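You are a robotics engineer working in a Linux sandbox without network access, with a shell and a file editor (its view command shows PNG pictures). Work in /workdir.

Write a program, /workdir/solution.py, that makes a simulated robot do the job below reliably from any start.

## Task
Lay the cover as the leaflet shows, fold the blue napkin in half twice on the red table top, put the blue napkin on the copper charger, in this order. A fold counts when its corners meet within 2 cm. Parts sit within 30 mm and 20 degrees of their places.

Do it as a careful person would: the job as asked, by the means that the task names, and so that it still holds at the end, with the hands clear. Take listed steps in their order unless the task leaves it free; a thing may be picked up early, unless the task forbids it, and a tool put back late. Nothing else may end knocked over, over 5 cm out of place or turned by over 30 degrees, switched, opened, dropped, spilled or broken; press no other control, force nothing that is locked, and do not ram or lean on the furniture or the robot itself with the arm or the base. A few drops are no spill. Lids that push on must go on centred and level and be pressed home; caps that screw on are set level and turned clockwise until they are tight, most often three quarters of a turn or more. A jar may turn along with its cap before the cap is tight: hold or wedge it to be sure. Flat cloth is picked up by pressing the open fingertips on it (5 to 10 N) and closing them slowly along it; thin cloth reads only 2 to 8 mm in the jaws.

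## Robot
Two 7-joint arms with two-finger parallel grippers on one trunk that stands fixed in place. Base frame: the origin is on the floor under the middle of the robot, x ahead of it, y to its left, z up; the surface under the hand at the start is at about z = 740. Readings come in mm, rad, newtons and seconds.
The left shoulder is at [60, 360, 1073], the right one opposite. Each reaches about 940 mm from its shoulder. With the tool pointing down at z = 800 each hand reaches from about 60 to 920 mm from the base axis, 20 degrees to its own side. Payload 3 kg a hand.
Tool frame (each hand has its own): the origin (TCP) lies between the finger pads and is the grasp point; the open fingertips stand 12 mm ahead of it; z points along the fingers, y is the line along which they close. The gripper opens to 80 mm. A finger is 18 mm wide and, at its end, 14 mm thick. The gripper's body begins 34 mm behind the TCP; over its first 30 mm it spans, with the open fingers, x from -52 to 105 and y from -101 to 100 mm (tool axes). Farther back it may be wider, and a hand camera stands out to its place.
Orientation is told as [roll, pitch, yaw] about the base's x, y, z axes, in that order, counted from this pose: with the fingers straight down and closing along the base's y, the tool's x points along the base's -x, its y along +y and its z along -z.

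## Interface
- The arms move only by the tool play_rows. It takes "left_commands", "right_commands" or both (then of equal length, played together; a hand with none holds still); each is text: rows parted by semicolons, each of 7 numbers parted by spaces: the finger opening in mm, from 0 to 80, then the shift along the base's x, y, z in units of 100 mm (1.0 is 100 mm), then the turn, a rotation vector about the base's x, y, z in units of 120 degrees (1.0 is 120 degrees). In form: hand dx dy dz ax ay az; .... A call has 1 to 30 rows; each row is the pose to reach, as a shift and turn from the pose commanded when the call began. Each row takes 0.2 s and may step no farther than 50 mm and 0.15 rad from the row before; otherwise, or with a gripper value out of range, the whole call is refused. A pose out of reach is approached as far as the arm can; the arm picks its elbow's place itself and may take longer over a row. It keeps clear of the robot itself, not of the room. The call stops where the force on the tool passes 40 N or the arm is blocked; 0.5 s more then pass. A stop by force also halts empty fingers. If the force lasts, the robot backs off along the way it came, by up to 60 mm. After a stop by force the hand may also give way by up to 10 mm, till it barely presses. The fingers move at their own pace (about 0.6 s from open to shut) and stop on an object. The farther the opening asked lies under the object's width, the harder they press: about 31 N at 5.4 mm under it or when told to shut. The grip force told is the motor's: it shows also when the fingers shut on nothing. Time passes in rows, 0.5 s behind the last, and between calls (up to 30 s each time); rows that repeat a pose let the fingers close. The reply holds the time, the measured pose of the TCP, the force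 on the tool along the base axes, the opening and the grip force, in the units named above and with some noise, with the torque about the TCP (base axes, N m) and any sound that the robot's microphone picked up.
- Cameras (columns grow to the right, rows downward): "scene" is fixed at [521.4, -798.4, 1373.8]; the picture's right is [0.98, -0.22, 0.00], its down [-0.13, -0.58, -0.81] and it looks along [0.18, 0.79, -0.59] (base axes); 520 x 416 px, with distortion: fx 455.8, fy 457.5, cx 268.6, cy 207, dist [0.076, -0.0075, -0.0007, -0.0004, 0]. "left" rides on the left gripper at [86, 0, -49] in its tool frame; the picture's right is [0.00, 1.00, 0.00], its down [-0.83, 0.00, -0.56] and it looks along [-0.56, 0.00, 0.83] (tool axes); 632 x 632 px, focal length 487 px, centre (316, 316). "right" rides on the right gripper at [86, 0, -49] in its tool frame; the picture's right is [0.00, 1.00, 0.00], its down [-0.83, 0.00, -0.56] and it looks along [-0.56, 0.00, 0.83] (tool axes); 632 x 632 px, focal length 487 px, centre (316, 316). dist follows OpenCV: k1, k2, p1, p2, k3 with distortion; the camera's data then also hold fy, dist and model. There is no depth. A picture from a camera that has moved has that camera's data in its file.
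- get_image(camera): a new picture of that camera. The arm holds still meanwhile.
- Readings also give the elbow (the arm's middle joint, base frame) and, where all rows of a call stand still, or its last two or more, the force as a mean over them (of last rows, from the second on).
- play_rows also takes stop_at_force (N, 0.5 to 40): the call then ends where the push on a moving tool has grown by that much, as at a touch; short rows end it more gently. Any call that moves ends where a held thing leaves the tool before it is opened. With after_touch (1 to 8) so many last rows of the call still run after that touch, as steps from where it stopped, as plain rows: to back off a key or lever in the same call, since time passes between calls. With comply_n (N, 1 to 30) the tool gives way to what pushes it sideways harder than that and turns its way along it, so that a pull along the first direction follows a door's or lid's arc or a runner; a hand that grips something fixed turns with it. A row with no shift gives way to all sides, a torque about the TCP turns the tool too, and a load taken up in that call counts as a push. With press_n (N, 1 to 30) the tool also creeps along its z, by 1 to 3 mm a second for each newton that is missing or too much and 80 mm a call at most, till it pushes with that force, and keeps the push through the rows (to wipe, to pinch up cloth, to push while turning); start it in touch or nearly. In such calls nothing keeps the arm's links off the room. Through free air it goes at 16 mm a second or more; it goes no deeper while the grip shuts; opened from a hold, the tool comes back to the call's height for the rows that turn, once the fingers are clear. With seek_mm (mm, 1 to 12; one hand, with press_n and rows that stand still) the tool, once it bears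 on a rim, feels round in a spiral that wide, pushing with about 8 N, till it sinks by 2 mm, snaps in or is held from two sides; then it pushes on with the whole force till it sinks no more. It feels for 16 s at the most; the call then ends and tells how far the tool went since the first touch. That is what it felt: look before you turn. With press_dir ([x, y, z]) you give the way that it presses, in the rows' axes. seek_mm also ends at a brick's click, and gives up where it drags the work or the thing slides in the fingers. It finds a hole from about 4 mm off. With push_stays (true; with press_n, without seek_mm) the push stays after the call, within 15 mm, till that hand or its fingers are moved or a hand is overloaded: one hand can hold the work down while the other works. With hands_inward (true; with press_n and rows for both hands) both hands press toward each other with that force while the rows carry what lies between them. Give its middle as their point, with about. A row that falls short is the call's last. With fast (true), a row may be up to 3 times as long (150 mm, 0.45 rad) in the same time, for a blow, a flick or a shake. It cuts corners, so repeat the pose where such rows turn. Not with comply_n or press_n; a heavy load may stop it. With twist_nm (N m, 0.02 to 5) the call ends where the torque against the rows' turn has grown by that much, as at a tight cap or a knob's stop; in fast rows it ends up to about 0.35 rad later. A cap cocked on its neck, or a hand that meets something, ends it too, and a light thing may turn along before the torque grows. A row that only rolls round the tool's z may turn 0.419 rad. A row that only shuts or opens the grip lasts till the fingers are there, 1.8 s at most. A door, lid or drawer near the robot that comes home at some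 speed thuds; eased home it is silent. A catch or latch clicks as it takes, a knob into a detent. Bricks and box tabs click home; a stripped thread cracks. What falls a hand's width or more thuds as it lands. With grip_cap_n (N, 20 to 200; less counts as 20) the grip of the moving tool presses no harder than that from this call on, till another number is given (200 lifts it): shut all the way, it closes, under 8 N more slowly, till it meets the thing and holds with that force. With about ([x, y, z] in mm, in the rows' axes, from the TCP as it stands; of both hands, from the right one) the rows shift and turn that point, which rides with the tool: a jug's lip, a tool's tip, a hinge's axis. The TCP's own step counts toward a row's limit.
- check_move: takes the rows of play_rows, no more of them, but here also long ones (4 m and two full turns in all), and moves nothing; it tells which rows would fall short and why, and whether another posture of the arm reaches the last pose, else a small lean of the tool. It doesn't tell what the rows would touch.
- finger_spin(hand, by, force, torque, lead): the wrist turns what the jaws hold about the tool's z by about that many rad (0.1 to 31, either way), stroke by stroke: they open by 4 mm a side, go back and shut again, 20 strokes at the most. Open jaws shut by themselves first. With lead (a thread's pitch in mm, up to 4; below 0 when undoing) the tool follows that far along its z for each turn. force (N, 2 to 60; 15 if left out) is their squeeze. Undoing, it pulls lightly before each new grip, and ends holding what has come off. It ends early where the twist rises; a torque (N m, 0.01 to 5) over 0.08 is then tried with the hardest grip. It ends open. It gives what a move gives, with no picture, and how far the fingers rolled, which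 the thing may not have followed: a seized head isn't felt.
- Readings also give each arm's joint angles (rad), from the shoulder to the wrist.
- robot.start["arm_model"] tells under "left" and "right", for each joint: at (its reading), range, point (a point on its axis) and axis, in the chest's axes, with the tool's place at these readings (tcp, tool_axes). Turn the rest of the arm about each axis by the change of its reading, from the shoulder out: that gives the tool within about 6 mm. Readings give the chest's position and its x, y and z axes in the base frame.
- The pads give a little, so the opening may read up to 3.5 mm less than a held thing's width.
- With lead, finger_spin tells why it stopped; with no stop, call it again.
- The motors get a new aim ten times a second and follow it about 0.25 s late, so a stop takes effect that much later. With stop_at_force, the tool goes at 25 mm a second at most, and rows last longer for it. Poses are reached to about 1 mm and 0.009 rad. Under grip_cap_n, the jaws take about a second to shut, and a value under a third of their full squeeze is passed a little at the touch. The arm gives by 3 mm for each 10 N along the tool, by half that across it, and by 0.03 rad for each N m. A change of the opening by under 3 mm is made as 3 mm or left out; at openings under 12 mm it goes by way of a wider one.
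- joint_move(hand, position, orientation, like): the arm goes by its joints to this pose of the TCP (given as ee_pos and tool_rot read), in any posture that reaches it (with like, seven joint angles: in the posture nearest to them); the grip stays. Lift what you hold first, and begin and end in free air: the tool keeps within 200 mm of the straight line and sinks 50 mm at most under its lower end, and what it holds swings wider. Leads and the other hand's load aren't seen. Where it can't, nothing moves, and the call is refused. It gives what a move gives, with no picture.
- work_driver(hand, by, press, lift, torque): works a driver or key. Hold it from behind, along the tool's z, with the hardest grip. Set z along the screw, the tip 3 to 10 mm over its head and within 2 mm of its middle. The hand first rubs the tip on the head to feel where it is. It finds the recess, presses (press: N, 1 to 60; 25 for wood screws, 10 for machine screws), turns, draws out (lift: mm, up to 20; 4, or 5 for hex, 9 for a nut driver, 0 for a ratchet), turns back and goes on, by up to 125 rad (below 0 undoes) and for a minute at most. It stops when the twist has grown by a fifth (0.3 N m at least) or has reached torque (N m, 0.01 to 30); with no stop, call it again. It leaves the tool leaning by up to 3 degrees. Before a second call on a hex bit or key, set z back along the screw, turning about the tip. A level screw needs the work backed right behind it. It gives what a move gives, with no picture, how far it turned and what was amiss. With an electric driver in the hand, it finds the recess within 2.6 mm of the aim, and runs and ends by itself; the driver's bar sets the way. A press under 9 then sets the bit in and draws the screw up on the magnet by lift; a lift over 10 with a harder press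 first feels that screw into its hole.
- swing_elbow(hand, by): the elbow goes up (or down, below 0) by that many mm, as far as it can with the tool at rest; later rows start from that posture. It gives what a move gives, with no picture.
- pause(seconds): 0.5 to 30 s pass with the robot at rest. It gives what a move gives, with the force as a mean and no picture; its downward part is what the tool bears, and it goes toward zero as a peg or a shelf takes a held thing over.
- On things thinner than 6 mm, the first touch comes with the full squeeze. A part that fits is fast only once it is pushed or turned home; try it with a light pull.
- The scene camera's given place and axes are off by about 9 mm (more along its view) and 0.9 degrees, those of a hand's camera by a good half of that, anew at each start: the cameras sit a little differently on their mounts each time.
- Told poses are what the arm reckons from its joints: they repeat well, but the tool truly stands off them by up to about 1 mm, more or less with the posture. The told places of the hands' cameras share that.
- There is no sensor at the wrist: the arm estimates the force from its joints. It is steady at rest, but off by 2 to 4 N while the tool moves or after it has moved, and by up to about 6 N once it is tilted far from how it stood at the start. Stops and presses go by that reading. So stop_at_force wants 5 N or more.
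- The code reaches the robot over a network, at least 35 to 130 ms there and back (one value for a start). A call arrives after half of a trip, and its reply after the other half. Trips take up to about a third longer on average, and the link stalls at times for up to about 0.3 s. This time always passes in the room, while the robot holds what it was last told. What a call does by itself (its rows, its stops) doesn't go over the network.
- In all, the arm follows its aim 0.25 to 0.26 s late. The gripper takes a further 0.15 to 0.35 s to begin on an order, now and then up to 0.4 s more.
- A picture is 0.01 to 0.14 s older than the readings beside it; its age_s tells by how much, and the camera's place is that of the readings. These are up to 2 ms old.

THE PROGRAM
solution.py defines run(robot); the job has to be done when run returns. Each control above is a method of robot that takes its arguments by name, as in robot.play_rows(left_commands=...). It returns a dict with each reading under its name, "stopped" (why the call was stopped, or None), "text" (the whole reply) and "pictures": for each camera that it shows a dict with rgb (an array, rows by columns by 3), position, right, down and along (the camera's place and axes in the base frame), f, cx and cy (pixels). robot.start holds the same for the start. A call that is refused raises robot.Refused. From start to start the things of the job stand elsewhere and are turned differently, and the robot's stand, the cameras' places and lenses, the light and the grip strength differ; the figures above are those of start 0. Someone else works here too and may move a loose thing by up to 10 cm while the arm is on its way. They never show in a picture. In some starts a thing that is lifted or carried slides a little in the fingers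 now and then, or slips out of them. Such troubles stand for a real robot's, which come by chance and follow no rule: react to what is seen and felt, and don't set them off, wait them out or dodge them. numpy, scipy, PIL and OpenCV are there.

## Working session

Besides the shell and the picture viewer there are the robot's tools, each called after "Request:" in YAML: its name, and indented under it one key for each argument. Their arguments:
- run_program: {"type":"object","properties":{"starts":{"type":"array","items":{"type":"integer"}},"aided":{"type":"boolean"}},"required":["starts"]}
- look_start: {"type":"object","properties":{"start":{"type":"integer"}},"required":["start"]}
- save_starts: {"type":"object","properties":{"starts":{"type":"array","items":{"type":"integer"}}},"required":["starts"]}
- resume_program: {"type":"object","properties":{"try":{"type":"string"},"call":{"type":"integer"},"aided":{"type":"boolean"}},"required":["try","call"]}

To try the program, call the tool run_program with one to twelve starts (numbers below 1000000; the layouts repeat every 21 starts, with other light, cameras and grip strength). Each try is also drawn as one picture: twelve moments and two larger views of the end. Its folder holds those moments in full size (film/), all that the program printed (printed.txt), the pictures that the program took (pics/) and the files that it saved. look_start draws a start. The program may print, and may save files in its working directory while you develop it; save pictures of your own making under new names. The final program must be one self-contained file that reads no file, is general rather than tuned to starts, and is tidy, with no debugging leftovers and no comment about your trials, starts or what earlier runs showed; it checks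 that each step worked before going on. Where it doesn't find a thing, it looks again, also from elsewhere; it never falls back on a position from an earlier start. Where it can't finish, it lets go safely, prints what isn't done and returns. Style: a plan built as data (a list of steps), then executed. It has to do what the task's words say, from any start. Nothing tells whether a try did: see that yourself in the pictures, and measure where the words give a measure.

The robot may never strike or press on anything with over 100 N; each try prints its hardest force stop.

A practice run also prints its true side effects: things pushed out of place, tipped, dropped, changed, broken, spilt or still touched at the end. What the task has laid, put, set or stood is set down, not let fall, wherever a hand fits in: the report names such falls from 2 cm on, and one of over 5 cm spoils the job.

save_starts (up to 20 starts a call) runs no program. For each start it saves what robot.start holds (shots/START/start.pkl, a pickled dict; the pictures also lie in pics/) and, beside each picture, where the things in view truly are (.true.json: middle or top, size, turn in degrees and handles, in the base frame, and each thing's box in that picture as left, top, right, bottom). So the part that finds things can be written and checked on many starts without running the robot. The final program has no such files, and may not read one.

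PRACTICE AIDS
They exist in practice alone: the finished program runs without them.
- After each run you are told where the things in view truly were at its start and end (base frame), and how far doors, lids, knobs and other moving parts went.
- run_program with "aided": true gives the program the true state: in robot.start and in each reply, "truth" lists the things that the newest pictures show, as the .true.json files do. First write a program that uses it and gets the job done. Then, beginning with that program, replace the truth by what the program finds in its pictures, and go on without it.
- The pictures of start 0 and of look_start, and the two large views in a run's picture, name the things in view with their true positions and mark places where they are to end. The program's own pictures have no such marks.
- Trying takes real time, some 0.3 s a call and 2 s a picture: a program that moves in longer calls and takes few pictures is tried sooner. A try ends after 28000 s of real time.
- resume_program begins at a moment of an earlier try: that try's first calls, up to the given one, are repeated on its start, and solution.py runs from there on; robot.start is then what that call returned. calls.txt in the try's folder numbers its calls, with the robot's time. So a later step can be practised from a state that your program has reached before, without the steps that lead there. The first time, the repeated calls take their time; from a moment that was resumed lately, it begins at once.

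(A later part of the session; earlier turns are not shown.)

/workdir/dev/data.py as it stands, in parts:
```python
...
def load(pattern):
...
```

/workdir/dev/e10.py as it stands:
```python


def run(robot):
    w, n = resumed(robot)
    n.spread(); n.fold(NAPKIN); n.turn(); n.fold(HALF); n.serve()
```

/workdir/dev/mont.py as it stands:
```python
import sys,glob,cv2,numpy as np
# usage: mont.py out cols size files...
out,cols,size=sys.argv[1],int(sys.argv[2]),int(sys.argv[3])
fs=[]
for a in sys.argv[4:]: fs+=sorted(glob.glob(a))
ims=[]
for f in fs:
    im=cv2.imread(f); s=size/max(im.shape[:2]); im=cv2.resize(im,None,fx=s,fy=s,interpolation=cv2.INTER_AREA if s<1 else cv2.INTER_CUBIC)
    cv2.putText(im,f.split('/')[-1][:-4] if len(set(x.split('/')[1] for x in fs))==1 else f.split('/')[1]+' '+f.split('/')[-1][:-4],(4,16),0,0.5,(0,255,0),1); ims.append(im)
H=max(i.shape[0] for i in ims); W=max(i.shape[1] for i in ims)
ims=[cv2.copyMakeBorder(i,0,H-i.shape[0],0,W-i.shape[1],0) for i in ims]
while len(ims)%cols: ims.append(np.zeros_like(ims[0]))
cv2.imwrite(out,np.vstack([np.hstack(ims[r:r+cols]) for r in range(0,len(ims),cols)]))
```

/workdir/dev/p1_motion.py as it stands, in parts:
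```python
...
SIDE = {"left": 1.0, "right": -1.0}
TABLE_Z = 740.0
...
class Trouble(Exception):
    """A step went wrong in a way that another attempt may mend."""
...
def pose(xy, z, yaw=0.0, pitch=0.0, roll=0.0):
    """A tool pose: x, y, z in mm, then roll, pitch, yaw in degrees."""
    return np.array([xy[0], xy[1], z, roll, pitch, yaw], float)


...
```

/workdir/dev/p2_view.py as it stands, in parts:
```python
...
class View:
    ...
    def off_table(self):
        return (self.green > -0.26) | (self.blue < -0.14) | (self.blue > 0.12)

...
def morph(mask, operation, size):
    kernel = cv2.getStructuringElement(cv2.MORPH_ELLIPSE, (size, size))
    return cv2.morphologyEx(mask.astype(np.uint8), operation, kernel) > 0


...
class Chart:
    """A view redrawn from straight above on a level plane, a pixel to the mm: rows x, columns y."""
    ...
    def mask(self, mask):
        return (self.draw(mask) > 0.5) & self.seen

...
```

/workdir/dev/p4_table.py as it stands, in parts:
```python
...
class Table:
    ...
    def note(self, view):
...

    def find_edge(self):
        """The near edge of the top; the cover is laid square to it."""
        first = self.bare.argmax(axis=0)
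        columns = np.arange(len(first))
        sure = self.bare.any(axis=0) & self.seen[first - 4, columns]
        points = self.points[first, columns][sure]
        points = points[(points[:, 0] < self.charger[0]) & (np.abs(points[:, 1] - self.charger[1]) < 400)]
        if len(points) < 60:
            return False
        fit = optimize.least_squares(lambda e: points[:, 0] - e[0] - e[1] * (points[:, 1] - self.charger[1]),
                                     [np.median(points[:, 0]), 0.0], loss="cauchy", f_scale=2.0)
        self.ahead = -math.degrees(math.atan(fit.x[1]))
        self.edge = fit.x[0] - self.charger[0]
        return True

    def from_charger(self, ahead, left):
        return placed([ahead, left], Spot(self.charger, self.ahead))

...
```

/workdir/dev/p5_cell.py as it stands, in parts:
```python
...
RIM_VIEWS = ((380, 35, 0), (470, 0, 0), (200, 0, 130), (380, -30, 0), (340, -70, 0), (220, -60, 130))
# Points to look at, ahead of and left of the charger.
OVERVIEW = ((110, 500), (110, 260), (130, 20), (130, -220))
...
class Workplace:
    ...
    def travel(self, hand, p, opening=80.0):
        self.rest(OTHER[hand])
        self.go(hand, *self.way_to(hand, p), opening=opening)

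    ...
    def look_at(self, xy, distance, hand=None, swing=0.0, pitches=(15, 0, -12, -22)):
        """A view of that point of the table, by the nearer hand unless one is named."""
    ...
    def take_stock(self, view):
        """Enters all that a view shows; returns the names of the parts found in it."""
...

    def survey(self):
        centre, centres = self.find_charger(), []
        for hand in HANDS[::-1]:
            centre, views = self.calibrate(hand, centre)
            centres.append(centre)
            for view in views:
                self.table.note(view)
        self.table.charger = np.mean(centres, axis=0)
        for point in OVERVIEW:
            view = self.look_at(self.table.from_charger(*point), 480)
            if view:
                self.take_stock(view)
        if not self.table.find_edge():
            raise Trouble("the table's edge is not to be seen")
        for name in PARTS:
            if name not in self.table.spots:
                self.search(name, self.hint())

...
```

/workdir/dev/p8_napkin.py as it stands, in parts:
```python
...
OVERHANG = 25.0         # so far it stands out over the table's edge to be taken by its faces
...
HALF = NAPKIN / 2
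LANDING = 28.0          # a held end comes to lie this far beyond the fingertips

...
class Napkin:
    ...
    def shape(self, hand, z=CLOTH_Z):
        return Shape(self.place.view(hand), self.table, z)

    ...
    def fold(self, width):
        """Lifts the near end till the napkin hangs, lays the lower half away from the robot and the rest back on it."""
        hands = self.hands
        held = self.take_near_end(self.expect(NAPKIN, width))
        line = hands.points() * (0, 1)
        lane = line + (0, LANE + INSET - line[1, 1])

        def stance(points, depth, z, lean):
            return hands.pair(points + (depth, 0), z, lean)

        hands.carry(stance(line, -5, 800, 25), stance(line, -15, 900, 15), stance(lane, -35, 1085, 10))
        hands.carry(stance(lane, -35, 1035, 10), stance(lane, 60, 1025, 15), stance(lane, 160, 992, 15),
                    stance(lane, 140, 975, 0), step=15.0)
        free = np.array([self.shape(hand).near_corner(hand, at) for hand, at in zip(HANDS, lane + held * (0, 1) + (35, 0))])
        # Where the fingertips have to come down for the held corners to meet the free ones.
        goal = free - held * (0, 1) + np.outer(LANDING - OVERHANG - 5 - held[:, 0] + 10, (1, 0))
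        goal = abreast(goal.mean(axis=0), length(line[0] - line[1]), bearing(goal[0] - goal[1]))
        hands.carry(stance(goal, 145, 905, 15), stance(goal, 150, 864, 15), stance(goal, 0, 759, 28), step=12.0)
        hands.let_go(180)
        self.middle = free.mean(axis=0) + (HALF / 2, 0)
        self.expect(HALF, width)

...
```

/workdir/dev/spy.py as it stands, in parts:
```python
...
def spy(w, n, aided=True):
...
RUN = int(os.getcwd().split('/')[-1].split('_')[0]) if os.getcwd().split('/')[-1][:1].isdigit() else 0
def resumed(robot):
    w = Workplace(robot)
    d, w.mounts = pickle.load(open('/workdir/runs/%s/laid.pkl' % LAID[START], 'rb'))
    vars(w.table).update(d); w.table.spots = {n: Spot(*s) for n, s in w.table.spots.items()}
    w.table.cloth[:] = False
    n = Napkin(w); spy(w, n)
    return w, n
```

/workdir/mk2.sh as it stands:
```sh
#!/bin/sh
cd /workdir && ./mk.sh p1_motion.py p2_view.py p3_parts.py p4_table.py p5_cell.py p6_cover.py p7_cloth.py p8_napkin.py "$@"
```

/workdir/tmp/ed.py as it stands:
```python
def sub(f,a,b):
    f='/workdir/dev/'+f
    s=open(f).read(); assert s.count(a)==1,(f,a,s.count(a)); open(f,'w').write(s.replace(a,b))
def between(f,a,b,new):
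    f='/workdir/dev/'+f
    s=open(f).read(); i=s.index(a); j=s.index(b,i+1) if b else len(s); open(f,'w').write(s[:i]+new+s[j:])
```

```bash
cd /workdir && python3 - <<'E'
exec(open('tmp/ed.py').read())
between('p4_table.py','    def find_edge(self):','    def from_charger','''    def find_edge(self, views):
        """The near edge of the top, from cameras that stand over the top and so see none of its side."""
        points = [np.zeros((0, 2))]
        for view in views:
            chart = Chart(view, TABLE_Z)
            bare = morph(chart.mask(~view.off_table()), cv2.MORPH_OPEN, 7)
            first, columns = bare.argmax(axis=0), np.arange(bare.shape[1])
            points.append(chart.points[first, columns][(first >= 8) & chart.seen[first - 8, columns]])
        ahead, left = (np.vstack(points) - self.charger - (0.5, 0.0)).T
        if (ahead < 0).sum() < 200:
            return False
        fit = optimize.least_squares(lambda e: ahead - e[0] - e[1] * left, [np.median(ahead[ahead < 0]), 0.0],
                                     loss="cauchy", f_scale=1.5)
        self.edge, self.ahead = fit.x[0], -math.degrees(math.atan(fit.x[1]))
        return (np.abs(fit.fun) < 3).sum() > 200

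''')
sub('p5_cell.py','''        for point in OVERVIEW:
            view = self.look_at(self.table.from_charger(*point), 480)
            if view:
                self.take_stock(view)
        if not self.table.find_edge():
            raise Trouble("the table's edge is not to be seen")
''','''        for point in OVERVIEW:
            view = self.look_at(self.table.from_charger(*point), 480)
            if view:
                self.take_stock(view)
        self.find_edge()
''')
sub('p5_cell.py','''    def survey(self):''','''    def find_edge(self):
        views = []
        for hand, left in EDGE_VIEWS:
            self.travel(hand, pose(self.table.charger + (-130, left), 980, -90 * SIDE[hand]))
            views.append(self.view(hand))
            self.table.note(views[-1])
        if not self.table.find_edge(views):
            raise Trouble("the table's edge is not to be seen")

    def survey(self):''')
sub('p5_cell.py','''# Points to look at''','''# Views along the table's edge: the hand, and how far left of the charger it stands.
EDGE_VIEWS = (("right", -130), ("left", 560))
# Points to look at''')
sub('p8_napkin.py','''        goal = free - held * (0, 1) + np.outer(LANDING - OVERHANG - 5 - held[:, 0] + 10, (1, 0))
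''','''        goal = free - held + (LANDING, 0)
''')
sub('p8_napkin.py','''LANDING = 28.0          # a held end comes to lie this far beyond the fingertips''','''LANDING = 8.0           # a held end comes to lie this much beyond the length that was taken into the jaws''')
sub('spy.py','''    n = Napkin(w); spy(w, n)
''','''    if fresh: w.find_edge(); print('edge', w.table.edge, w.table.ahead, w.table.charger)
    else: w.table.edge, w.table.ahead = 460 - w.table.charger[0], 0.0
    n = Napkin(w); spy(w, n)
''')
sub('spy.py','def resumed(robot):','def resumed(robot, fresh=False):')
sub('e10.py','resumed(robot)','resumed(robot, True)')
E
./mk2.sh spy.py e10.py
```

```text
1636 ../solution.py
```

Request:
resume_program:
  try: "runs/015_start13"
  call: 143
  aided: true

```text
start 13: the program crashed; ended at 448 s after 108 calls; force stops 0; side effects: none; picture: runs/047_start13/film.png
truly, at the start (base frame, mm): dessert fork middle [850.0, 287.0, 746.0], turned -96.0 degrees; dessert spoon middle [761.0, 247.0, 747.0], turned -101.0 degrees; blue shot glass middle [680.0, 106.0, 774.0], turned -60.0 degrees; pink favour box middle [670.0, -462.0, 761.0], turned -80.0 degrees; gold tea light middle [842.0, -21.0, 755.0], turned -86.0 degrees; blue napkin middle [588.0, 220.0, 758.0], its own corners [[619.0, 304.0, 742.0], [673.0, 174.0, 741.0], [638.0, 104.0, 741.0], [505.0, 228.0, 741.0]], 29% lying open; red table top top [810.0, 0.0, 740.0], turned -90.0 degrees; cover charger top [650.0, -170.0, 745.0], turned -90.0 degrees; copper charger middle [650.0, -170.0, 747.0], turned -90.0 degrees
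truly, at the end (base frame, mm): dessert fork middle [630.0, 12.0, 746.0], turned -2.0 degrees; dessert spoon middle [625.0, -359.0, 747.0], turned 0.0 degrees; blue shot glass middle [796.0, -312.0, 774.0], turned -151.0 degrees; pink favour box middle [809.0, -44.0, 761.0], turned -91.0 degrees; gold tea light middle [843.0, -173.0, 755.0], turned -86.0 degrees; blue napkin middle [525.0, 226.0, 744.0], its own corners [[452.0, 389.0, 742.0], [445.0, 392.0, 740.0], [445.0, 57.0, 740.0], [442.0, 83.0, 753.0]], 48% lying open; red table top top [810.0, 0.0, 740.0], turned -90.0 degrees; cover charger top [650.0, -170.0, 745.0], turned -90.0 degrees; copper charger middle [650.0, -170.0, 747.0], turned -90.0 degrees
3, 1.8]
    T 321 held [[25, 583, 3], [320, 560, 30], [317, 229, 32], [12, 257, 5]] open 0.89 top 51 sides [326, 297, 331, 307] max 459
  look 334 [[26, 581], [10, 253], [337, 230], [353, 561]] size 328 330 turn -4 miss 6 fill 0.98
    T 334  [[25, 583, 3], [354, 560, 1], [337, 229, 5], [12, 257, 4]] open 0.97 top 9 sides [326, 329, 331, 326] max 471
  look 335 [[26, 582], [11, 254], [338, 230], [353, 561]] size 328 330 turn -4 miss 6 fill 0.98
    T 335  [[25, 583, 3], [354, 560, 1], [337, 229, 5], [12, 257, 4]] open 0.97 top 9 sides [326, 329, 331, 326] max 471
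    near left [-20, 573]
    near right [-17, 252]
  scoop [[-20, 573], [-17, 252]]
    T 349 before [[-21, 579, -19], [307, 574, 1], [305, 243, 6], [-18, 254, -13]] open 0.94 top 7 sides [325, 328, 331, 323] max 468
   widths [1.8, 2.1] {'left': 0.0, 'right': 0.0}
    near left [27, 552]
    near right [35, 229]
  let go [[51, 534], [57, 247]] [1.8, 2.1]
    T 374 held [[52, 555, 18], [30, 555, 2], [40, 226, 1], [50, 262, 34]] open 0.46 top 34 sides [293, 27, 329, 49] max 329
  look 387 [[30, 556], [40, 226], [199, 222], [195, 564]] size 162 336 turn 2 miss 4 fill 0.97
    T 387  [[36, 552, 2], [29, 555, 1], [40, 225, 1], [37, 251, 14]] open 0.49 top 23 sides [301, 7, 330, 29] max 330
  look 388 [[30, 556], [40, 227], [199, 222], [195, 564]] size 162 336 turn 2 miss 4 fill 0.97
    T 388  [[36, 552, 2], [29, 555, 1], [40, 225, 1], [37, 251, 14]] open 0.49 top 23 sides [301, 7, 330, 29] max 330
    near left [-6, 558]
    near right [-6, 230]
    near left [-6, 558]
    near right [-7, 230]
    near left [-7, 558]
    near right [-7, 230]
    near left [-7, 558]
    near right [-8, 230]
Traceback (most recent call last):
  File "solution.py", line 1636, in run
    n.spread(); n.fold(NAPKIN); n.turn(); n.fold(HALF); n.serve()
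                                ~~~~~~^^
  File "solution.py", line 1561, in turn
    gap = self.lift_folded(HALF, NAPKIN)
  File "solution.py", line 1553, in lift_folded
    self.take_near_end(self.expect(depth, width))
    ~~~~~~~~~~~~~~~~~~^^^^^^^^^^^^^^^^^^^^^^^^^^^
  File "solution.py", line 1520, in take_near_end
    raise Trouble("the napkin's end does not lie along the table's edge")
<run_path>.Trouble: the napkin's end does not lie along the table's edge
```

```bash
cd /workdir && cat runs/047_start13/printed.txt | cut -c1-260; ls runs/047_start13/pics | tail -60 | grep png | tr '\n' ' '
```

```text
edge -199.08824805144513 -0.018901176180193015 [ 649. -170.]
  look 259 [[56, 464], [-1, 350], [176, 256], [241, 442]] size 188 162 turn -27 miss 27 fill 1.01
    T 259  [[169, 474, 2], [223, 344, 1], [188, 274, 1], [55, 398, 1]] open 0.29 top 56 sides [137, 140, 78, 181] max 200
  corners left [([217, 341], 165, 95, [40, 40], 0.08), ([185, 275], 141, 80, [30, 75], 0.01), ([217, 403], -168, 70, [22, 30], 0.06), ([227, 420], 125, 71, [16, 22], 0.09), ([93, 272], 56, 111, [16, 75], 0.2)]
  corners left [([322, 372], -163, 95, [30, 75], 0.02), ([249, 446], 170, 100, [22, 22], 0.12), ([180, 239], 121, 84, [55, 75], 0.02)]
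  pinch left True 2.3 0.0
  corners right [([176, 239], 119, 86, [75, 75], 0.01), ([88, 267], 36, 107, [16, 75], 0.12)]
  pinch right True 2.1 0.0
  let go [[308, 541], [308, 245]] [2.3, 1.8]
    T 321 held [[25, 583, 3], [320, 560, 30], [317, 229, 32], [12, 257, 5]] open 0.89 top 51 sides [326, 297, 331, 307] max 459
  look 334 [[26, 581], [10, 253], [337, 230], [353, 561]] size 328 330 turn -4 miss 6 fill 0.98
    T 334  [[25, 583, 3], [354, 560, 1], [337, 229, 5], [12, 257, 4]] open 0.97 top 9 sides [326, 329, 331, 326] max 471
  look 335 [[26, 582], [11, 254], [338, 230], [353, 561]] size 328 330 turn -4 miss 6 fill 0.98
    T 335  [[25, 583, 3], [354, 560, 1], [337, 229, 5], [12, 257, 4]] open 0.97 top 9 sides [326, 329, 331, 326] max 471
    near left [-20, 573]
    near right [-17, 252]
  scoop [[-20, 573], [-17, 252]]
    T 349 before [[-21, 579, -19], [307, 574, 1], [305, 243, 6], [-18, 254, -13]] open 0.94 top 7 sides [325, 328, 331, 323] max 468
   widths [1.8, 2.1] {'left': 0.0, 'right': 0.0}
    near left [27, 552]
    near right [35, 229]
  let go [[51, 534], [57, 247]] [1.8, 2.1]
    T 374 held [[52, 555, 18], [30, 555, 2], [40, 226, 1], [50, 262, 34]] open 0.46 top 34 sides [293, 27, 329, 49] max 329
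  look 387 [[30, 556], [40, 226], [199, 222], [195, 564]] size 162 336 turn 2 miss 4 fill 0.97
    T 387  [[36, 552, 2], [29, 555, 1], [40, 225, 1], [37, 251, 14]] open 0.49 top 23 sides [301, 7, 330, 29] max 330
  look 388 [[30, 556], [40, 227], [199, 222], [195, 564]] size 162 336 turn 2 miss 4 fill 0.97
    T 388  [[36, 552, 2], [29, 555, 1], [40, 225, 1], [37, 251, 14]] open 0.49 top 23 sides [301, 7, 330, 29] max 330
    near left [-6, 558]
    near right [-6, 230]
    near left [-6, 558]
    near right [-7, 230]
    near left [-7, 558]
    near right [-7, 230]
    near left [-7, 558]
    near right [-8, 230]
Traceback (most recent call last):
  File "solution.py", line 1636, in run
    n.spread(); n.fold(NAPKIN); n.turn(); n.fold(HALF); n.serve()
                                ~~~~~~^^
  File "solution.py", line 1561, in turn
    gap = self.lift_folded(HALF, NAPKIN)
  File "solution.py", line 1553, in lift_folded
    self.take_near_end(self.expect(depth, width))
    ~~~~~~~~~~~~~~~~~~^^^^^^^^^^^^^^^^^^^^^^^^^^^
  File "solution.py", line 1520, in take_near_end
    raise Trouble("the napkin's end does not lie along the table's edge")
<run_path>.Trouble: the napkin's end does not lie along the table's edge
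176_right.png 179_left.png 182_left.png 183_scene.png 185_left.png 193_left.png 202_right.png 212_scene.png 217_left.png 218_scene.png 220_left.png 221_scene.png 229_left.png 230_right.png 231_scene.png 237_left.png 238_right.png 241_scene.png 246_left.png 247_scene.png 249_left.png 250_scene.png 258_left.png 259_right.png 268_left.png 269_right.png 278_left.png 279_right.png 287_left.png 288_right.png 
```

View /workdir/runs/047_start13/film.png

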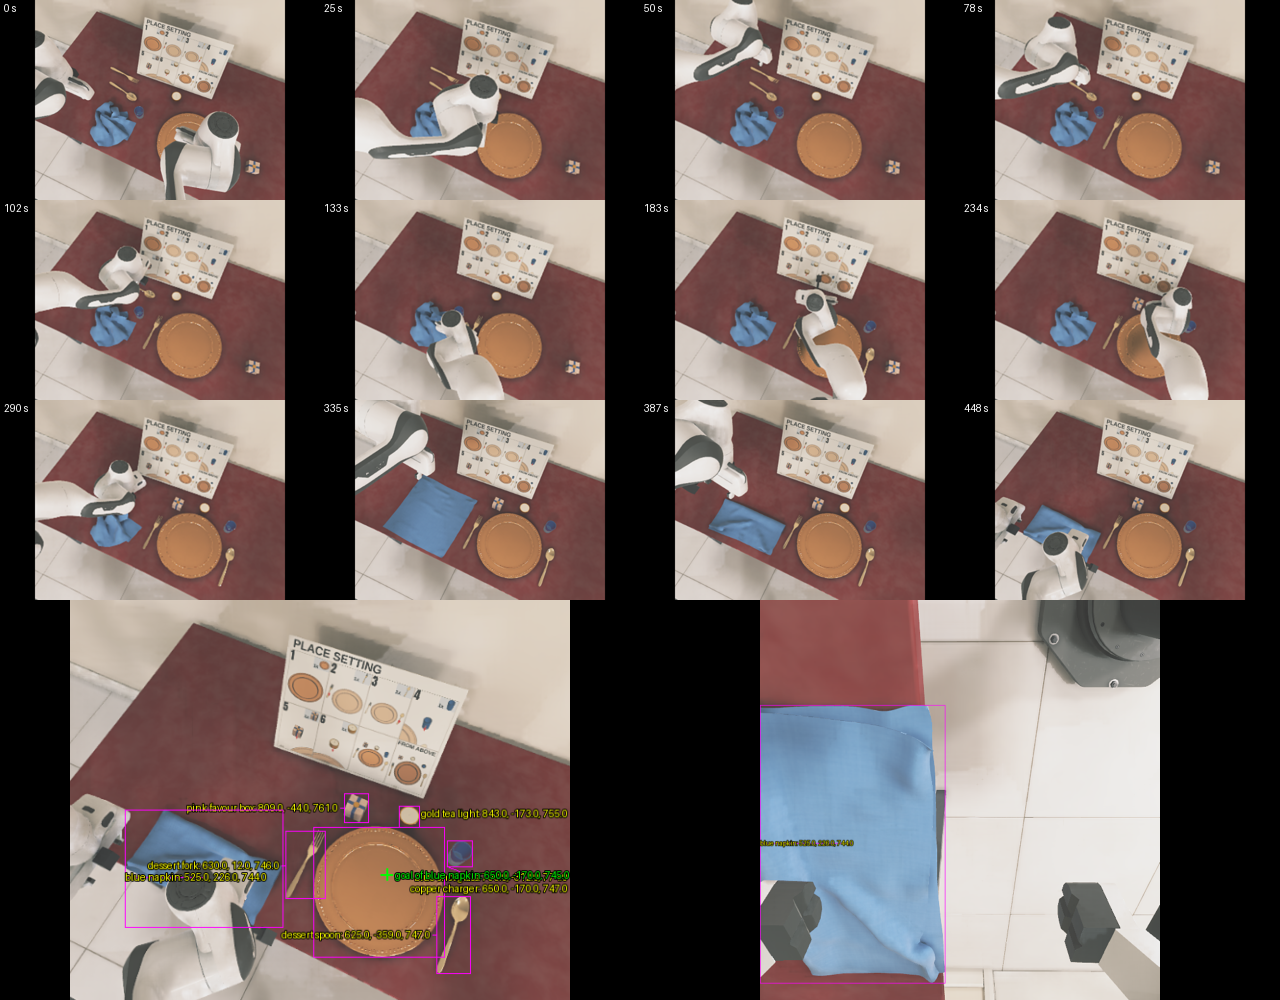

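```bash
cd /workdir && ls runs/047_start13/pics | grep png | tr '\n' ' '; python3 dev/mont.py tmp/a.png 3 520 'runs/047_start13/pics/17[1-9]_*.png' 'runs/047_start13/pics/229_left.png' 'runs/047_start13/pics/23[078]_*.png'; cat start0/pics/000_scene.true.json 2>/dev/null | head -50; grep -l . shots/0/*.json shots/0/pics/*.true.json 2>/dev/null | head
```

```text
176_right.png 179_left.png 182_left.png 183_scene.png 185_left.png 193_left.png 202_right.png 212_scene.png 217_left.png 218_scene.png 220_left.png 221_scene.png 229_left.png 230_right.png 231_scene.png 237_left.png 238_right.png 241_scene.png 246_left.png 247_scene.png 249_left.png 250_scene.png 258_left.png 259_right.png 268_left.png 269_right.png 278_left.png 279_right.png 287_left.png 288_right.png shots/0/pics/000_left.true.json
shots/0/pics/000_right.true.json
shots/0/pics/000_scene.true.json
```

View /workdir/tmp/a.png

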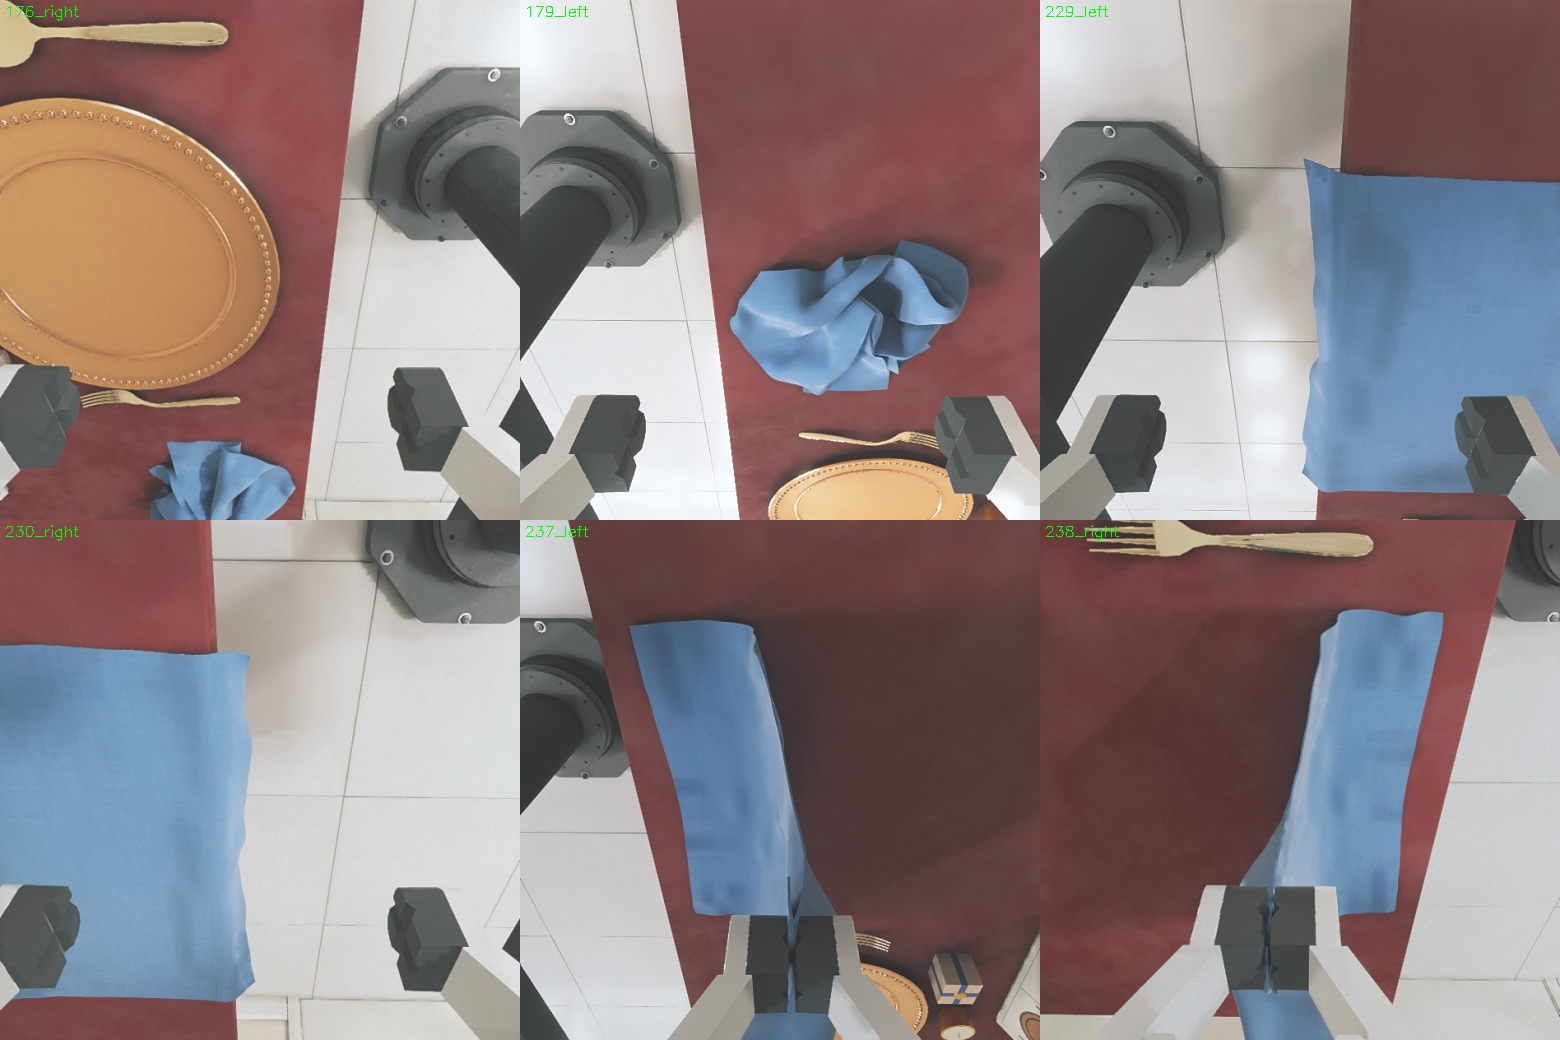

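```bash
cd /workdir && python3 - <<'E'
import json
for t in json.load(open('shots/0/pics/000_scene.true.json')) if isinstance(json.load(open('shots/0/pics/000_scene.true.json')),list) else json.load(open('shots/0/pics/000_scene.true.json')).get('things',[]):
    if 'table' in t['name'] or 'napkin' in t['name']: print(t)
E
cat dev/h.py | sed -n 1,149p
```

```text
{'name': 'blue napkin', 'centre': [588.0, 220.0, 758.0], 'corners': [[638.0, 104.0, 741.0], [681.0, 276.0, 744.0], [500.0, 275.0, 748.0], [491.0, 155.0, 744.0]], 'top_z': 796.0, 'own_corners': [[619.0, 304.0, 742.0], [673.0, 174.0, 741.0], [638.0, 104.0, 741.0], [505.0, 228.0, 741.0]], 'lies_open': 0.29, 'box': [157, 141, 242, 192]}
{'name': 'red table top', 'top': [810.0, 0.0, 740.0], 'size': [1280.0, 700.0], 'yaw': -90.0}


import pickle
np.set_printoptions(precision=1, suppress=True, linewidth=200)
LAID = {'-170': '015_start13', '-70': '015_start15', '-270': '015_start17'}
def resumed(robot, run):
    w = Workplace(robot)
    d, w.mounts = pickle.load(open('/workdir/runs/%s/laid.pkl' % run, 'rb'))
    vars(w.table).update(d); w.table.spots = {n: Spot(*s) for n, s in w.table.spots.items()}
    play = w.arms.play
    def spy(paths, openings=None, **o):
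        s = play(paths, openings, **o)
        if s and 'stop_at_force' not in o:
            print('   STOP', s, [l for l in w.arms.reply['text'].split('\n') if 'reach' in l or 'clear' in l or 'short' in l], {h: (w.arms.measured(h).round().tolist(), p[-1].round().tolist()) for h, p in paths.items()})
        return s
    w.arms.play = spy
    return w
def cs_of(w, h, xy, yaw, dist=230, pitch=10):
    w.go(h, *w.way_to(h, viewpoint([*xy[:2], 742], dist, yaw, pitch)), opening=80)
    cs = Shape(w.view(h)).corners()
    print('    corners', [(q.xy.round().astype(int).tolist(), int(q.inward), int(q.angle), q.legs, round(q.shading, 2)) for q in cs])
    return cs
def nap(w, tag='', cams=('scene', 'left', 'right')):
    for cam in cams:
        for t in w.arms.robot.get_image(camera=cam).get('truth', []):
            if t['name'] == 'blue napkin':
                c = np.array(t['own_corners'])
                print('%.0f' % w.arms.reply['clock'], tag, c.astype(int).tolist(), 'open', t['lies_open'], 'top', t['top_z'], 'sides', [int(length(c[i] - c[i - 1])) for i in range(4)], 'diag', [int(length(c[i] - c[i - 2])) for i in range(2)], flush=True)
                return c
    print(tag, 'not in view')
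def st(w, tag=''):
    print('   ', tag, [(h[0], w.arms.measured(h).round().astype(int).tolist(), w.arms.width(h), w.arms.force(h).tolist()) for h in HANDS if w.arms.measured(h)[2] < 1040 or w.arms.width(h) < 10], w.arms.reply['stopped'] or '', flush=True)
def pinch(w, h, xy, yaw, pitch=0, opening=40, force=7, z=757, go=True, pics=False, pace=10):
    g = w.arms
    p = unwound(h, pose(xy, z, yaw, pitch))
    if go: w.go(h, *w.way_to(h, raised(p, 45)), opening=opening)
    g.move(h, p, step=25)
    g.grip(h, opening, rows=4, press_n=force)
    if pics: g.picture(h)
    os_ = [*np.arange(opening - pace, 10, -pace), 0]
    g.play({h: [g.aim[h]] * len(os_)}, {h: os_}, press_n=force)
    if pics: g.picture(h)
    st(w, 'pinched')
def both(w, *goals, step=30.0, **kw):
    s = w.arms.play(w.arms.paths(*({'left': l, 'right': r} for l, r in goals), step=step), **kw)
    if s: print('   STOP', s)
    return s
def drag(w, h, xy, yaw, *to, force=6, step=15, opening=0):
    g = w.arms
    p = unwound(h, pose(xy, 756, yaw))
    w.go(h, *w.way_to(h, raised(p, 45)), opening=opening)
    g.move(h, p, step=25)
    g.grip(h, opening, rows=3, press_n=force)
    g.move(h, *[pose(t[:2], g.aim[h][2], t[2] if len(t) > 2 else yaw) for t in to], step=step, press_n=force)
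    st(w, 'dragged')
    g.move(h, raised(g.aim[h], 40))
def own(w, h, i):
    for cam in (h, 'scene', OTHER[h]):
        for t in w.arms.robot.get_image(camera=cam)['truth']:
            if t['name'] == 'blue napkin': return np.array(t['own_corners'][i])
def hem(w, h, i, inward, along):
    g = w.arms
    for k, (opening, a, b) in enumerate([(30, 24, 14), (40, 30, 20), (30, 24, 18), (36, 28, 14), (40, 30, 20)]):
        c = own(w, h, i)
        cs = [q for q in cs_of(w, h, c, inward + 30 * along) if length(q.xy - c[:2]) < 15]
        xy, inward = (cs[0].xy, cs[0].inward) if cs else (c[:2], inward)
        edge, side = inward + 45 * along, inward - 45 * along
        pinch(w, h, xy + a * heading(side) + b * heading(edge), edge, opening=opening, pics=True)
        p = g.aim[h]
        g.move(h, raised(p, 45)); c = own(w, h, i)
        print('   hem', h, k, g.width(h), (c - g.measured(h)[:3]).round(), flush=True)
        if c[2] > 757 and g.width(h) > 1.3: return True
        g.move(h, raised(p, 5)); g.grip(h, 40); g.move(h, raised(p, 50))
def pinch2(w, pl, pr, opening=40, force=7, pace=10):
    g = w.arms
    g.play(g.paths({'left': raised(pl, 50), 'right': raised(pr, 50)}), {h: opening for h in HANDS})
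    both(w, (pl, pr), step=25)
    g.play({h: [g.aim[h]] * 4 for h in HANDS}, press_n=force)
    os_ = [*np.arange(opening - pace, 10, -pace), 0]
    g.play({h: [g.aim[h]] * len(os_) for h in HANDS}, {h: os_ for h in HANDS}, press_n=force)
    st(w, 'pinched')
def pics(w):
    w.arms.picture('left'); w.arms.picture('right')
def pair(c, phi, gap, z, pitch=0, roll=0):
    e = heading(phi) * gap / 2; c = np.asarray(c, float)
    return pose(c + e, z, phi + 180, pitch, roll), pose(c - e, z, phi, pitch, -roll)
def opened(w, o=20, rows=2):
    w.arms.play({h: [w.arms.aim[h]] * rows for h in HANDS}, {h: o for h in HANDS})
def up(w, dz, step=12):
    both(w, [raised(w.arms.aim[h], dz) for h in HANDS], step=step)
def spread(c):
    return max(length(a[:2] - b[:2]) for a in c for b in c), max(length(a - b) for a in c for b in c)
def napm(w, tag=''):
    c = nap(w, tag)
    if c is not None: print('      spread xy %.0f xyz %.0f' % spread(c), flush=True)
    return c
def top(w, h, xy, dist=330, yaw=None):
    w.rest(OTHER[h]); v = w.look_at(np.asarray(xy[:2], float), dist, h, pitches=(25, 15, 0)); return v
import os
RUN = int(os.getcwd().split('/')[-1].split('_')[0]) if os.getcwd().split('/')[-1][:1].isdigit() else 0
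def tips(x, y, z, gap, roll, pitch=0):
    """pair of poses whose closed fingertips are at that place"""
    out = []
    for p in pair((x, y), 90, gap, z, pitch, roll):
        p[:3] -= TIP * tool_axes(p)[:, 2]; out.append(p)
    return out
def low_tip(x, y, z, gap, roll, o):
    """pair of poses with the lower fingers' inner tip corners at that place"""
    r = math.radians(roll)
    return tips(x + o / 2 * math.cos(r), y, z + o / 2 * math.sin(r), gap, roll)
def face(w, y, gap, roll=45, x=453, top=750):
    g = w.arms; O = 70; z0 = 760 - O * math.sin(math.radians(roll))
    D = lambda p: dict(zip(HANDS, p))
    g.play(g.paths(D(low_tip(x - 45, y, z0 + 50, gap, roll, O)), D(low_tip(x - 35, y, z0, gap, roll, O))), {h: O for h in HANDS})
    both(w, low_tip(x, y, z0, gap, roll, O), low_tip(x, y, top, gap, roll, O), step=10); pics(w); nap(w, 'raised')
    os_ = [*range(O - 6, 11, -6), 0]
    P = [low_tip(x, y, top, gap, roll, max(o, 4)) for o in os_]
    g.play({h: [unwound(h, p[i]) for p in P] for i, h in enumerate(HANDS)}, {h: os_ for h in HANDS}); st(w); pics(w); nap(w, 'gripped')
def tp(a, b, z, lean, o=0, pitch=0):
    """both hands: closed tips (or the lower fingers' tip corners at opening o) at points a (left), b (right)"""
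    a, b = np.asarray(a, float), np.asarray(b, float); phi = bearing(a - b); out = []
    for p, q, s in zip(pair((a + b) / 2, phi, length(a - b), z, pitch, lean), (a, b), (1, -1)):
        ax = tool_axes(p); fw = ax[:, 1] * np.sign(ax[:2, 1] @ heading(phi - 90))
        p[:3] += -TIP * ax[:, 2] + fw * o / 2; out.append(p)
    return out
def face2(w, yl, yr, xl, xr, lean=30, O=80, z0=714):
    g = w.arms; D = lambda p: dict(zip(HANDS, p)); t = math.tan(math.radians(lean))
    def P(dx, z, o=O, x=None):
        L = tp((xl + dx if x is None else x, yl), (xl + dx if x is None else x, yr), z, lean, o)[0]
        R = tp((xr + dx if x is None else x, yl), (xr + dx if x is None else x, yr), z, lean, o)[1]
        return L, R
    g.play(g.paths(D(P(-2, 775))), {h: O for h in HANDS})
    both(w, P(-4, 745), P(-4, 730), P(4, z0), P(2 + (737 - z0) * t, z0), P(0, 750, x=455), step=10); st(w); pics(w); nap(w, 'raised')
    os_ = [*range(O - 6, 11, -6), 0]
    Q = [P(0, 750, max(o, 4), 455) for o in os_]
    g.play({h: [unwound(h, p[i]) for p in Q] for i, h in enumerate(HANDS)}, {h: os_ for h in HANDS}); st(w); pics(w); return nap(w, 'gripped')
def rfold(w, idx, held0):
    g = w.arms; yl, yr = g.aim['left'][1], g.aim['right'][1]
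    T = lambda x, z, lean, dl=0, dr=0, el=0, er=0: tp((x + dl, yl + el), (x + dr, yr + er), z, lean)
    both(w, T(455, 800, 25), T(440, 900, 15), T(425, 1045, 10), step=25); st(w); nap(w, 'hang')
    both(w, T(520, 1030, 15), T(602, 992, 15), T(590, 978, 0), step=15); pics(w); c = nap(w, 'drawn')
    fl, fr = c[idx[0]], (c[idx[1]] if idx[1] is not None else None)
    el = fl[1] - held0[0]; er = el if fr is None else fr[1] - held0[1]
    xl = fl[0]; xr = xl if fr is None else fr[0]; xf = (xl + xr) / 2; print('   targets', xl, xr, el, er)
    xm = xf + 160; R = 128
    both(w, T(645, 920, 15), *[T(xm - R * math.sin(math.radians(a)), 748 + R * math.cos(math.radians(a)), 15 + a * 0.15, xl - xf, xr - xf, el, er) for a in (10, 25, 40, 60, 75, 85)], step=12); st(w); pics(w); nap(w, 'over')
    opened(w, 22)
    both(w, [g.aim[h] + [-30, 0, 25, 0, 0, 0] for h in HANDS], [g.aim[h] + [-30, 0, 70, 0, 0, 0] for h in HANDS], step=10)
    return nap(w, 'folded')
```

```bash
cd /workdir && tail -45 runs/044_start13/solution.py 2>/dev/null || ls runs/044_start13; cat dev/e11.py dev/e12.py
```

```text
def tips(x, y, z, gap, roll, pitch=0):
    """pair of poses whose closed fingertips are at that place"""
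    out = []
    for p in pair((x, y), 90, gap, z, pitch, roll):
        p[:3] -= TIP * tool_axes(p)[:, 2]; out.append(p)
    return out
def low_tip(x, y, z, gap, roll, o):
    """pair of poses with the lower fingers' inner tip corners at that place"""
    r = math.radians(roll)
    return tips(x + o / 2 * math.cos(r), y, z + o / 2 * math.sin(r), gap, roll)
def face(w, y, gap, roll=45, x=453, top=750):
    g = w.arms; O = 70; z0 = 760 - O * math.sin(math.radians(roll))
    D = lambda p: dict(zip(HANDS, p))
    g.play(g.paths(D(low_tip(x - 45, y, z0 + 50, gap, roll, O)), D(low_tip(x - 35, y, z0, gap, roll, O))), {h: O for h in HANDS})
    both(w, low_tip(x, y, z0, gap, roll, O), low_tip(x, y, top, gap, roll, O), step=10); pics(w); nap(w, 'raised')
    os_ = [*range(O - 6, 11, -6), 0]
    P = [low_tip(x, y, top, gap, roll, max(o, 4)) for o in os_]
    g.play({h: [unwound(h, p[i]) for p in P] for i, h in enumerate(HANDS)}, {h: os_ for h in HANDS}); st(w); pics(w); nap(w, 'gripped')


def run(robot):
    w = resumed(robot, '015_start13'); g = w.arms
    g.opening = {h: 0.0 for h in HANDS}
    y = 140; gap = 128
    both(w, tips(420, y, 1045, gap, 20), tips(520, y, 1030, gap, 15), tips(602, y, 992, gap, 15), tips(645, y, 920, gap, 15), step=15); st(w); pics(w); c = nap(w, 'drawn')
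    xf = c[:2, 0].mean(); y += c[:2, 1].mean() - 224
    xm = xf + 160; R = 128
    both(w, *[tips(xm - R * math.sin(math.radians(a)), y, 748 + R * math.cos(math.radians(a)), gap, 15 + a * 0.3) for a in (10, 25, 40, 60, 75, 85)], step=12); st(w); pics(w); napm(w, 'over')
    opened(w, 22)
    both(w, [g.aim[h] + [-30, 0, 25, 0, 0, 0] for h in HANDS], [g.aim[h] + [-30, 0, 70, 0, 0, 0] for h in HANDS], step=10); c = napm(w, 'fold 2')
    v = top(w, 'left', (560, y)); o = Shape(v, 746).outline; y = (o[:, 1].min() + o[:, 1].max()) / 2; xe = o[np.abs(o[:, 1] - y) < 50][:, 0].max(); d = c[:, 0].mean() - 433
    print('edge', xe, y, d)
    p = pose((xe + 9 + 12, y), 753.5, 0)
    w.travel('left', raised(p, 50), 80); g.move('left', p, step=15); g.move('left', p - [12 + d, 0, 0, 0, 0, 0], step=5); g.picture('left'); g.move('left', g.aim['left'] + [10, 0, 0, 0, 0, 0], g.aim['left'] + [10, 0, 100, 0, 0, 0], step=20)
    c = napm(w, 'pushed')
    y = c[:, 1].mean() - 82
    both(w, pair((500, y), 90, 300, 900), pair((480, y), 90, 160, 860, 0, 20))
    face(w, y, gap)
    both(w, tips(455, y, 790, gap, 40), tips(490, y, 870, gap, 30), tips(520, y, 935, gap, 25), step=15); st(w); pics(w); napm(w, 'hang')
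    C = w.table.charger
    both(w, tips(600, C[1] + 100, 935, gap, 30), tips(C[0] + 95, C[1], 935, gap, 35), step=25)
    both(w, *[tips(C[0] + x, C[1], z, gap, r) for x, z, r in ((95, 893, 35), (55, 875, 35), (0, 825, 32), (-35, 780, 28), (-47, 762, 27))], step=12); st(w); pics(w); napm(w, 'laid')
    opened(w, 22)
    both(w, [g.aim[h] + [-25, 0, 25, 0, 0, 0] for h in HANDS], [g.aim[h] + [-25, 0, 90, 0, 0, 0] for h in HANDS], step=10); c = napm(w, 'released')
    top(w, 'right', C)


import os
def run(robot):
    n = int(os.getcwd().split('start')[-1])
    V = {0: (40, 22, 20, 7, 0), 1: (40, 22, 4, 7, 0), 2: (40, 35, 4, 7, 0), 4: (30, 28, 4, 7, 0), 5: (52, 42, 4, 7, 0), 6: (40, 30, 4, 11, 0),
         8: (36, 38, 4, 7, 90), 9: (40, 30, 4, 4, 0)}[n]
    opening, depth, pace, force, axis = V
    w = Workplace(robot); g = w.arms; h = 'right'
    g.move('left', REST['left'])
    A, inward = np.array([638., 104]), 135
    rng = np.random.default_rng(n); out = []
    def own():
        for t in robot.get_image(camera=h)['truth']:
            if t['name'] == 'blue napkin': return np.array(t['own_corners'][2])
    for k in range(5):
        p = unwound(h, pose(A + depth * heading(inward) + (0, 3, -3, 1.5, -1.5)[k] * heading(inward + 90), 757, inward - axis))
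        g.move(h, raised(p, 50), opening=opening); g.move(h, p, step=25)
        g.grip(h, opening, rows=4, press_n=force)
        os_ = [*np.arange(opening - pace, 10, -pace), 0]
        g.play({h: [g.aim[h]] * len(os_)}, {h: os_}, press_n=force)
        w0 = g.width(h)
        if k < 2: g.picture(h)
        g.move(h, raised(g.aim[h], 45)); c = own()
        out.append((w0, g.width(h), (c - g.measured(h)[:3]).round().tolist()))
        g.move(h, raised(p, 2), step=15); g.grip(h, 50); g.move(h, raised(p, 50), opening=0); c = own()
        q = unwound(h, pose(c[:2] + 11 * heading(inward), 757, inward))
        g.move(h, raised(q, 40), q, step=25); g.grip(h, 0, rows=3, press_n=6)
        g.move(h, pose(A + (8 - 3 * k) * heading(inward), g.aim[h][2], inward), step=8, press_n=6)
        g.move(h, raised(g.aim[h], 50)); A = own()[:2]
    print(V, out)

def run(robot):
    w = Workplace(robot); g = w.arms
    print([j['range'] for j in robot.start['arm_model']['left']['joints']] if 'joints' in robot.start['arm_model']['left'] else robot.start['arm_model']['left'])
    D = lambda p: dict(zip(HANDS, p))
    def ok(*goals):
        P = g.paths(*goals, step=90)
        P = {h: [P[h][i] for i in np.unique(np.linspace(0, len(P[h]) - 1, 20).astype(int))] for h in P}
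        t = robot.check_move(**{h + '_commands': '; '.join(g.row(h, 30, p) for p in P[h]) for h in P})['text']
        return 'M' if 'other arm' in t else 'S' if 'stretched' in t else 'x' if 'short by' in t else '.'
    g.play(g.paths(D(pair((500, 150), 90, 400, 900))))
    for pitch in (-15, 0, 15):
        for roll in (30, 35, 40, 45, 55):
            print('left pitch', pitch, 'roll', roll, ' '.join('%d:%s' % (y, ok({'left': pose((470, y), 880, 270)}, {'left': pose((420, y), 790, 270, pitch, roll)}, {'left': pose((470, y), 745, 270, pitch, roll)}, {'left': pose((445, y), 765, 270, pitch, roll)}, {'left': pose((410, y), 1050, 270, pitch, 20)})) for y in range(160, 560, 40)), flush=True)
    print(g.reply['left_joint angles'], g.reply['left_elbow'])
    g.move('left', pose((470, 400), 880, 270), pose((420, 400), 790, 270, 0, 30)); print(g.reply['left_joint angles'], g.reply['left_elbow'])
    for r in (35, 40, 45, 50):
        print(g.move('left', pose((420, 400), 790, 270, 0, r)), g.reply['left_joint angles'], g.reply['left_elbow'])
```

```bash
cd /workdir && python3 dev/mont.py tmp/a.png 3 520 'runs/047_start13/pics/246_left.png' 'runs/047_start13/pics/25[89]_*.png' 'runs/047_start13/pics/28[78]_*.png' 'runs/047_start13/pics/241_scene.png'; sed -n 225,262p runs/047_start13/calls.txt | cut -c1-150
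```

```text
225 409.4 s play_rows
226 411.1 s play_rows
227 413.2 s play_rows
228 415.0 s play_rows
229 416.3 s play_rows
230 419.0 s play_rows
231 420.9 s play_rows
232 420.9 s get_image
233 421.0 s get_image
234 424.8 s play_rows
235 427.1 s play_rows
236 428.5 s play_rows
237 430.2 s play_rows
238 431.5 s play_rows
239 433.4 s play_rows
240 434.6 s play_rows
241 434.6 s get_image
242 434.7 s get_image
243 438.3 s play_rows
244 440.0 s play_rows
245 441.5 s play_rows
246 443.2 s play_rows
247 444.4 s play_rows
248 446.3 s play_rows
249 448.2 s play_rows
250 448.3 s get_image
251 448.4 s get_image
```

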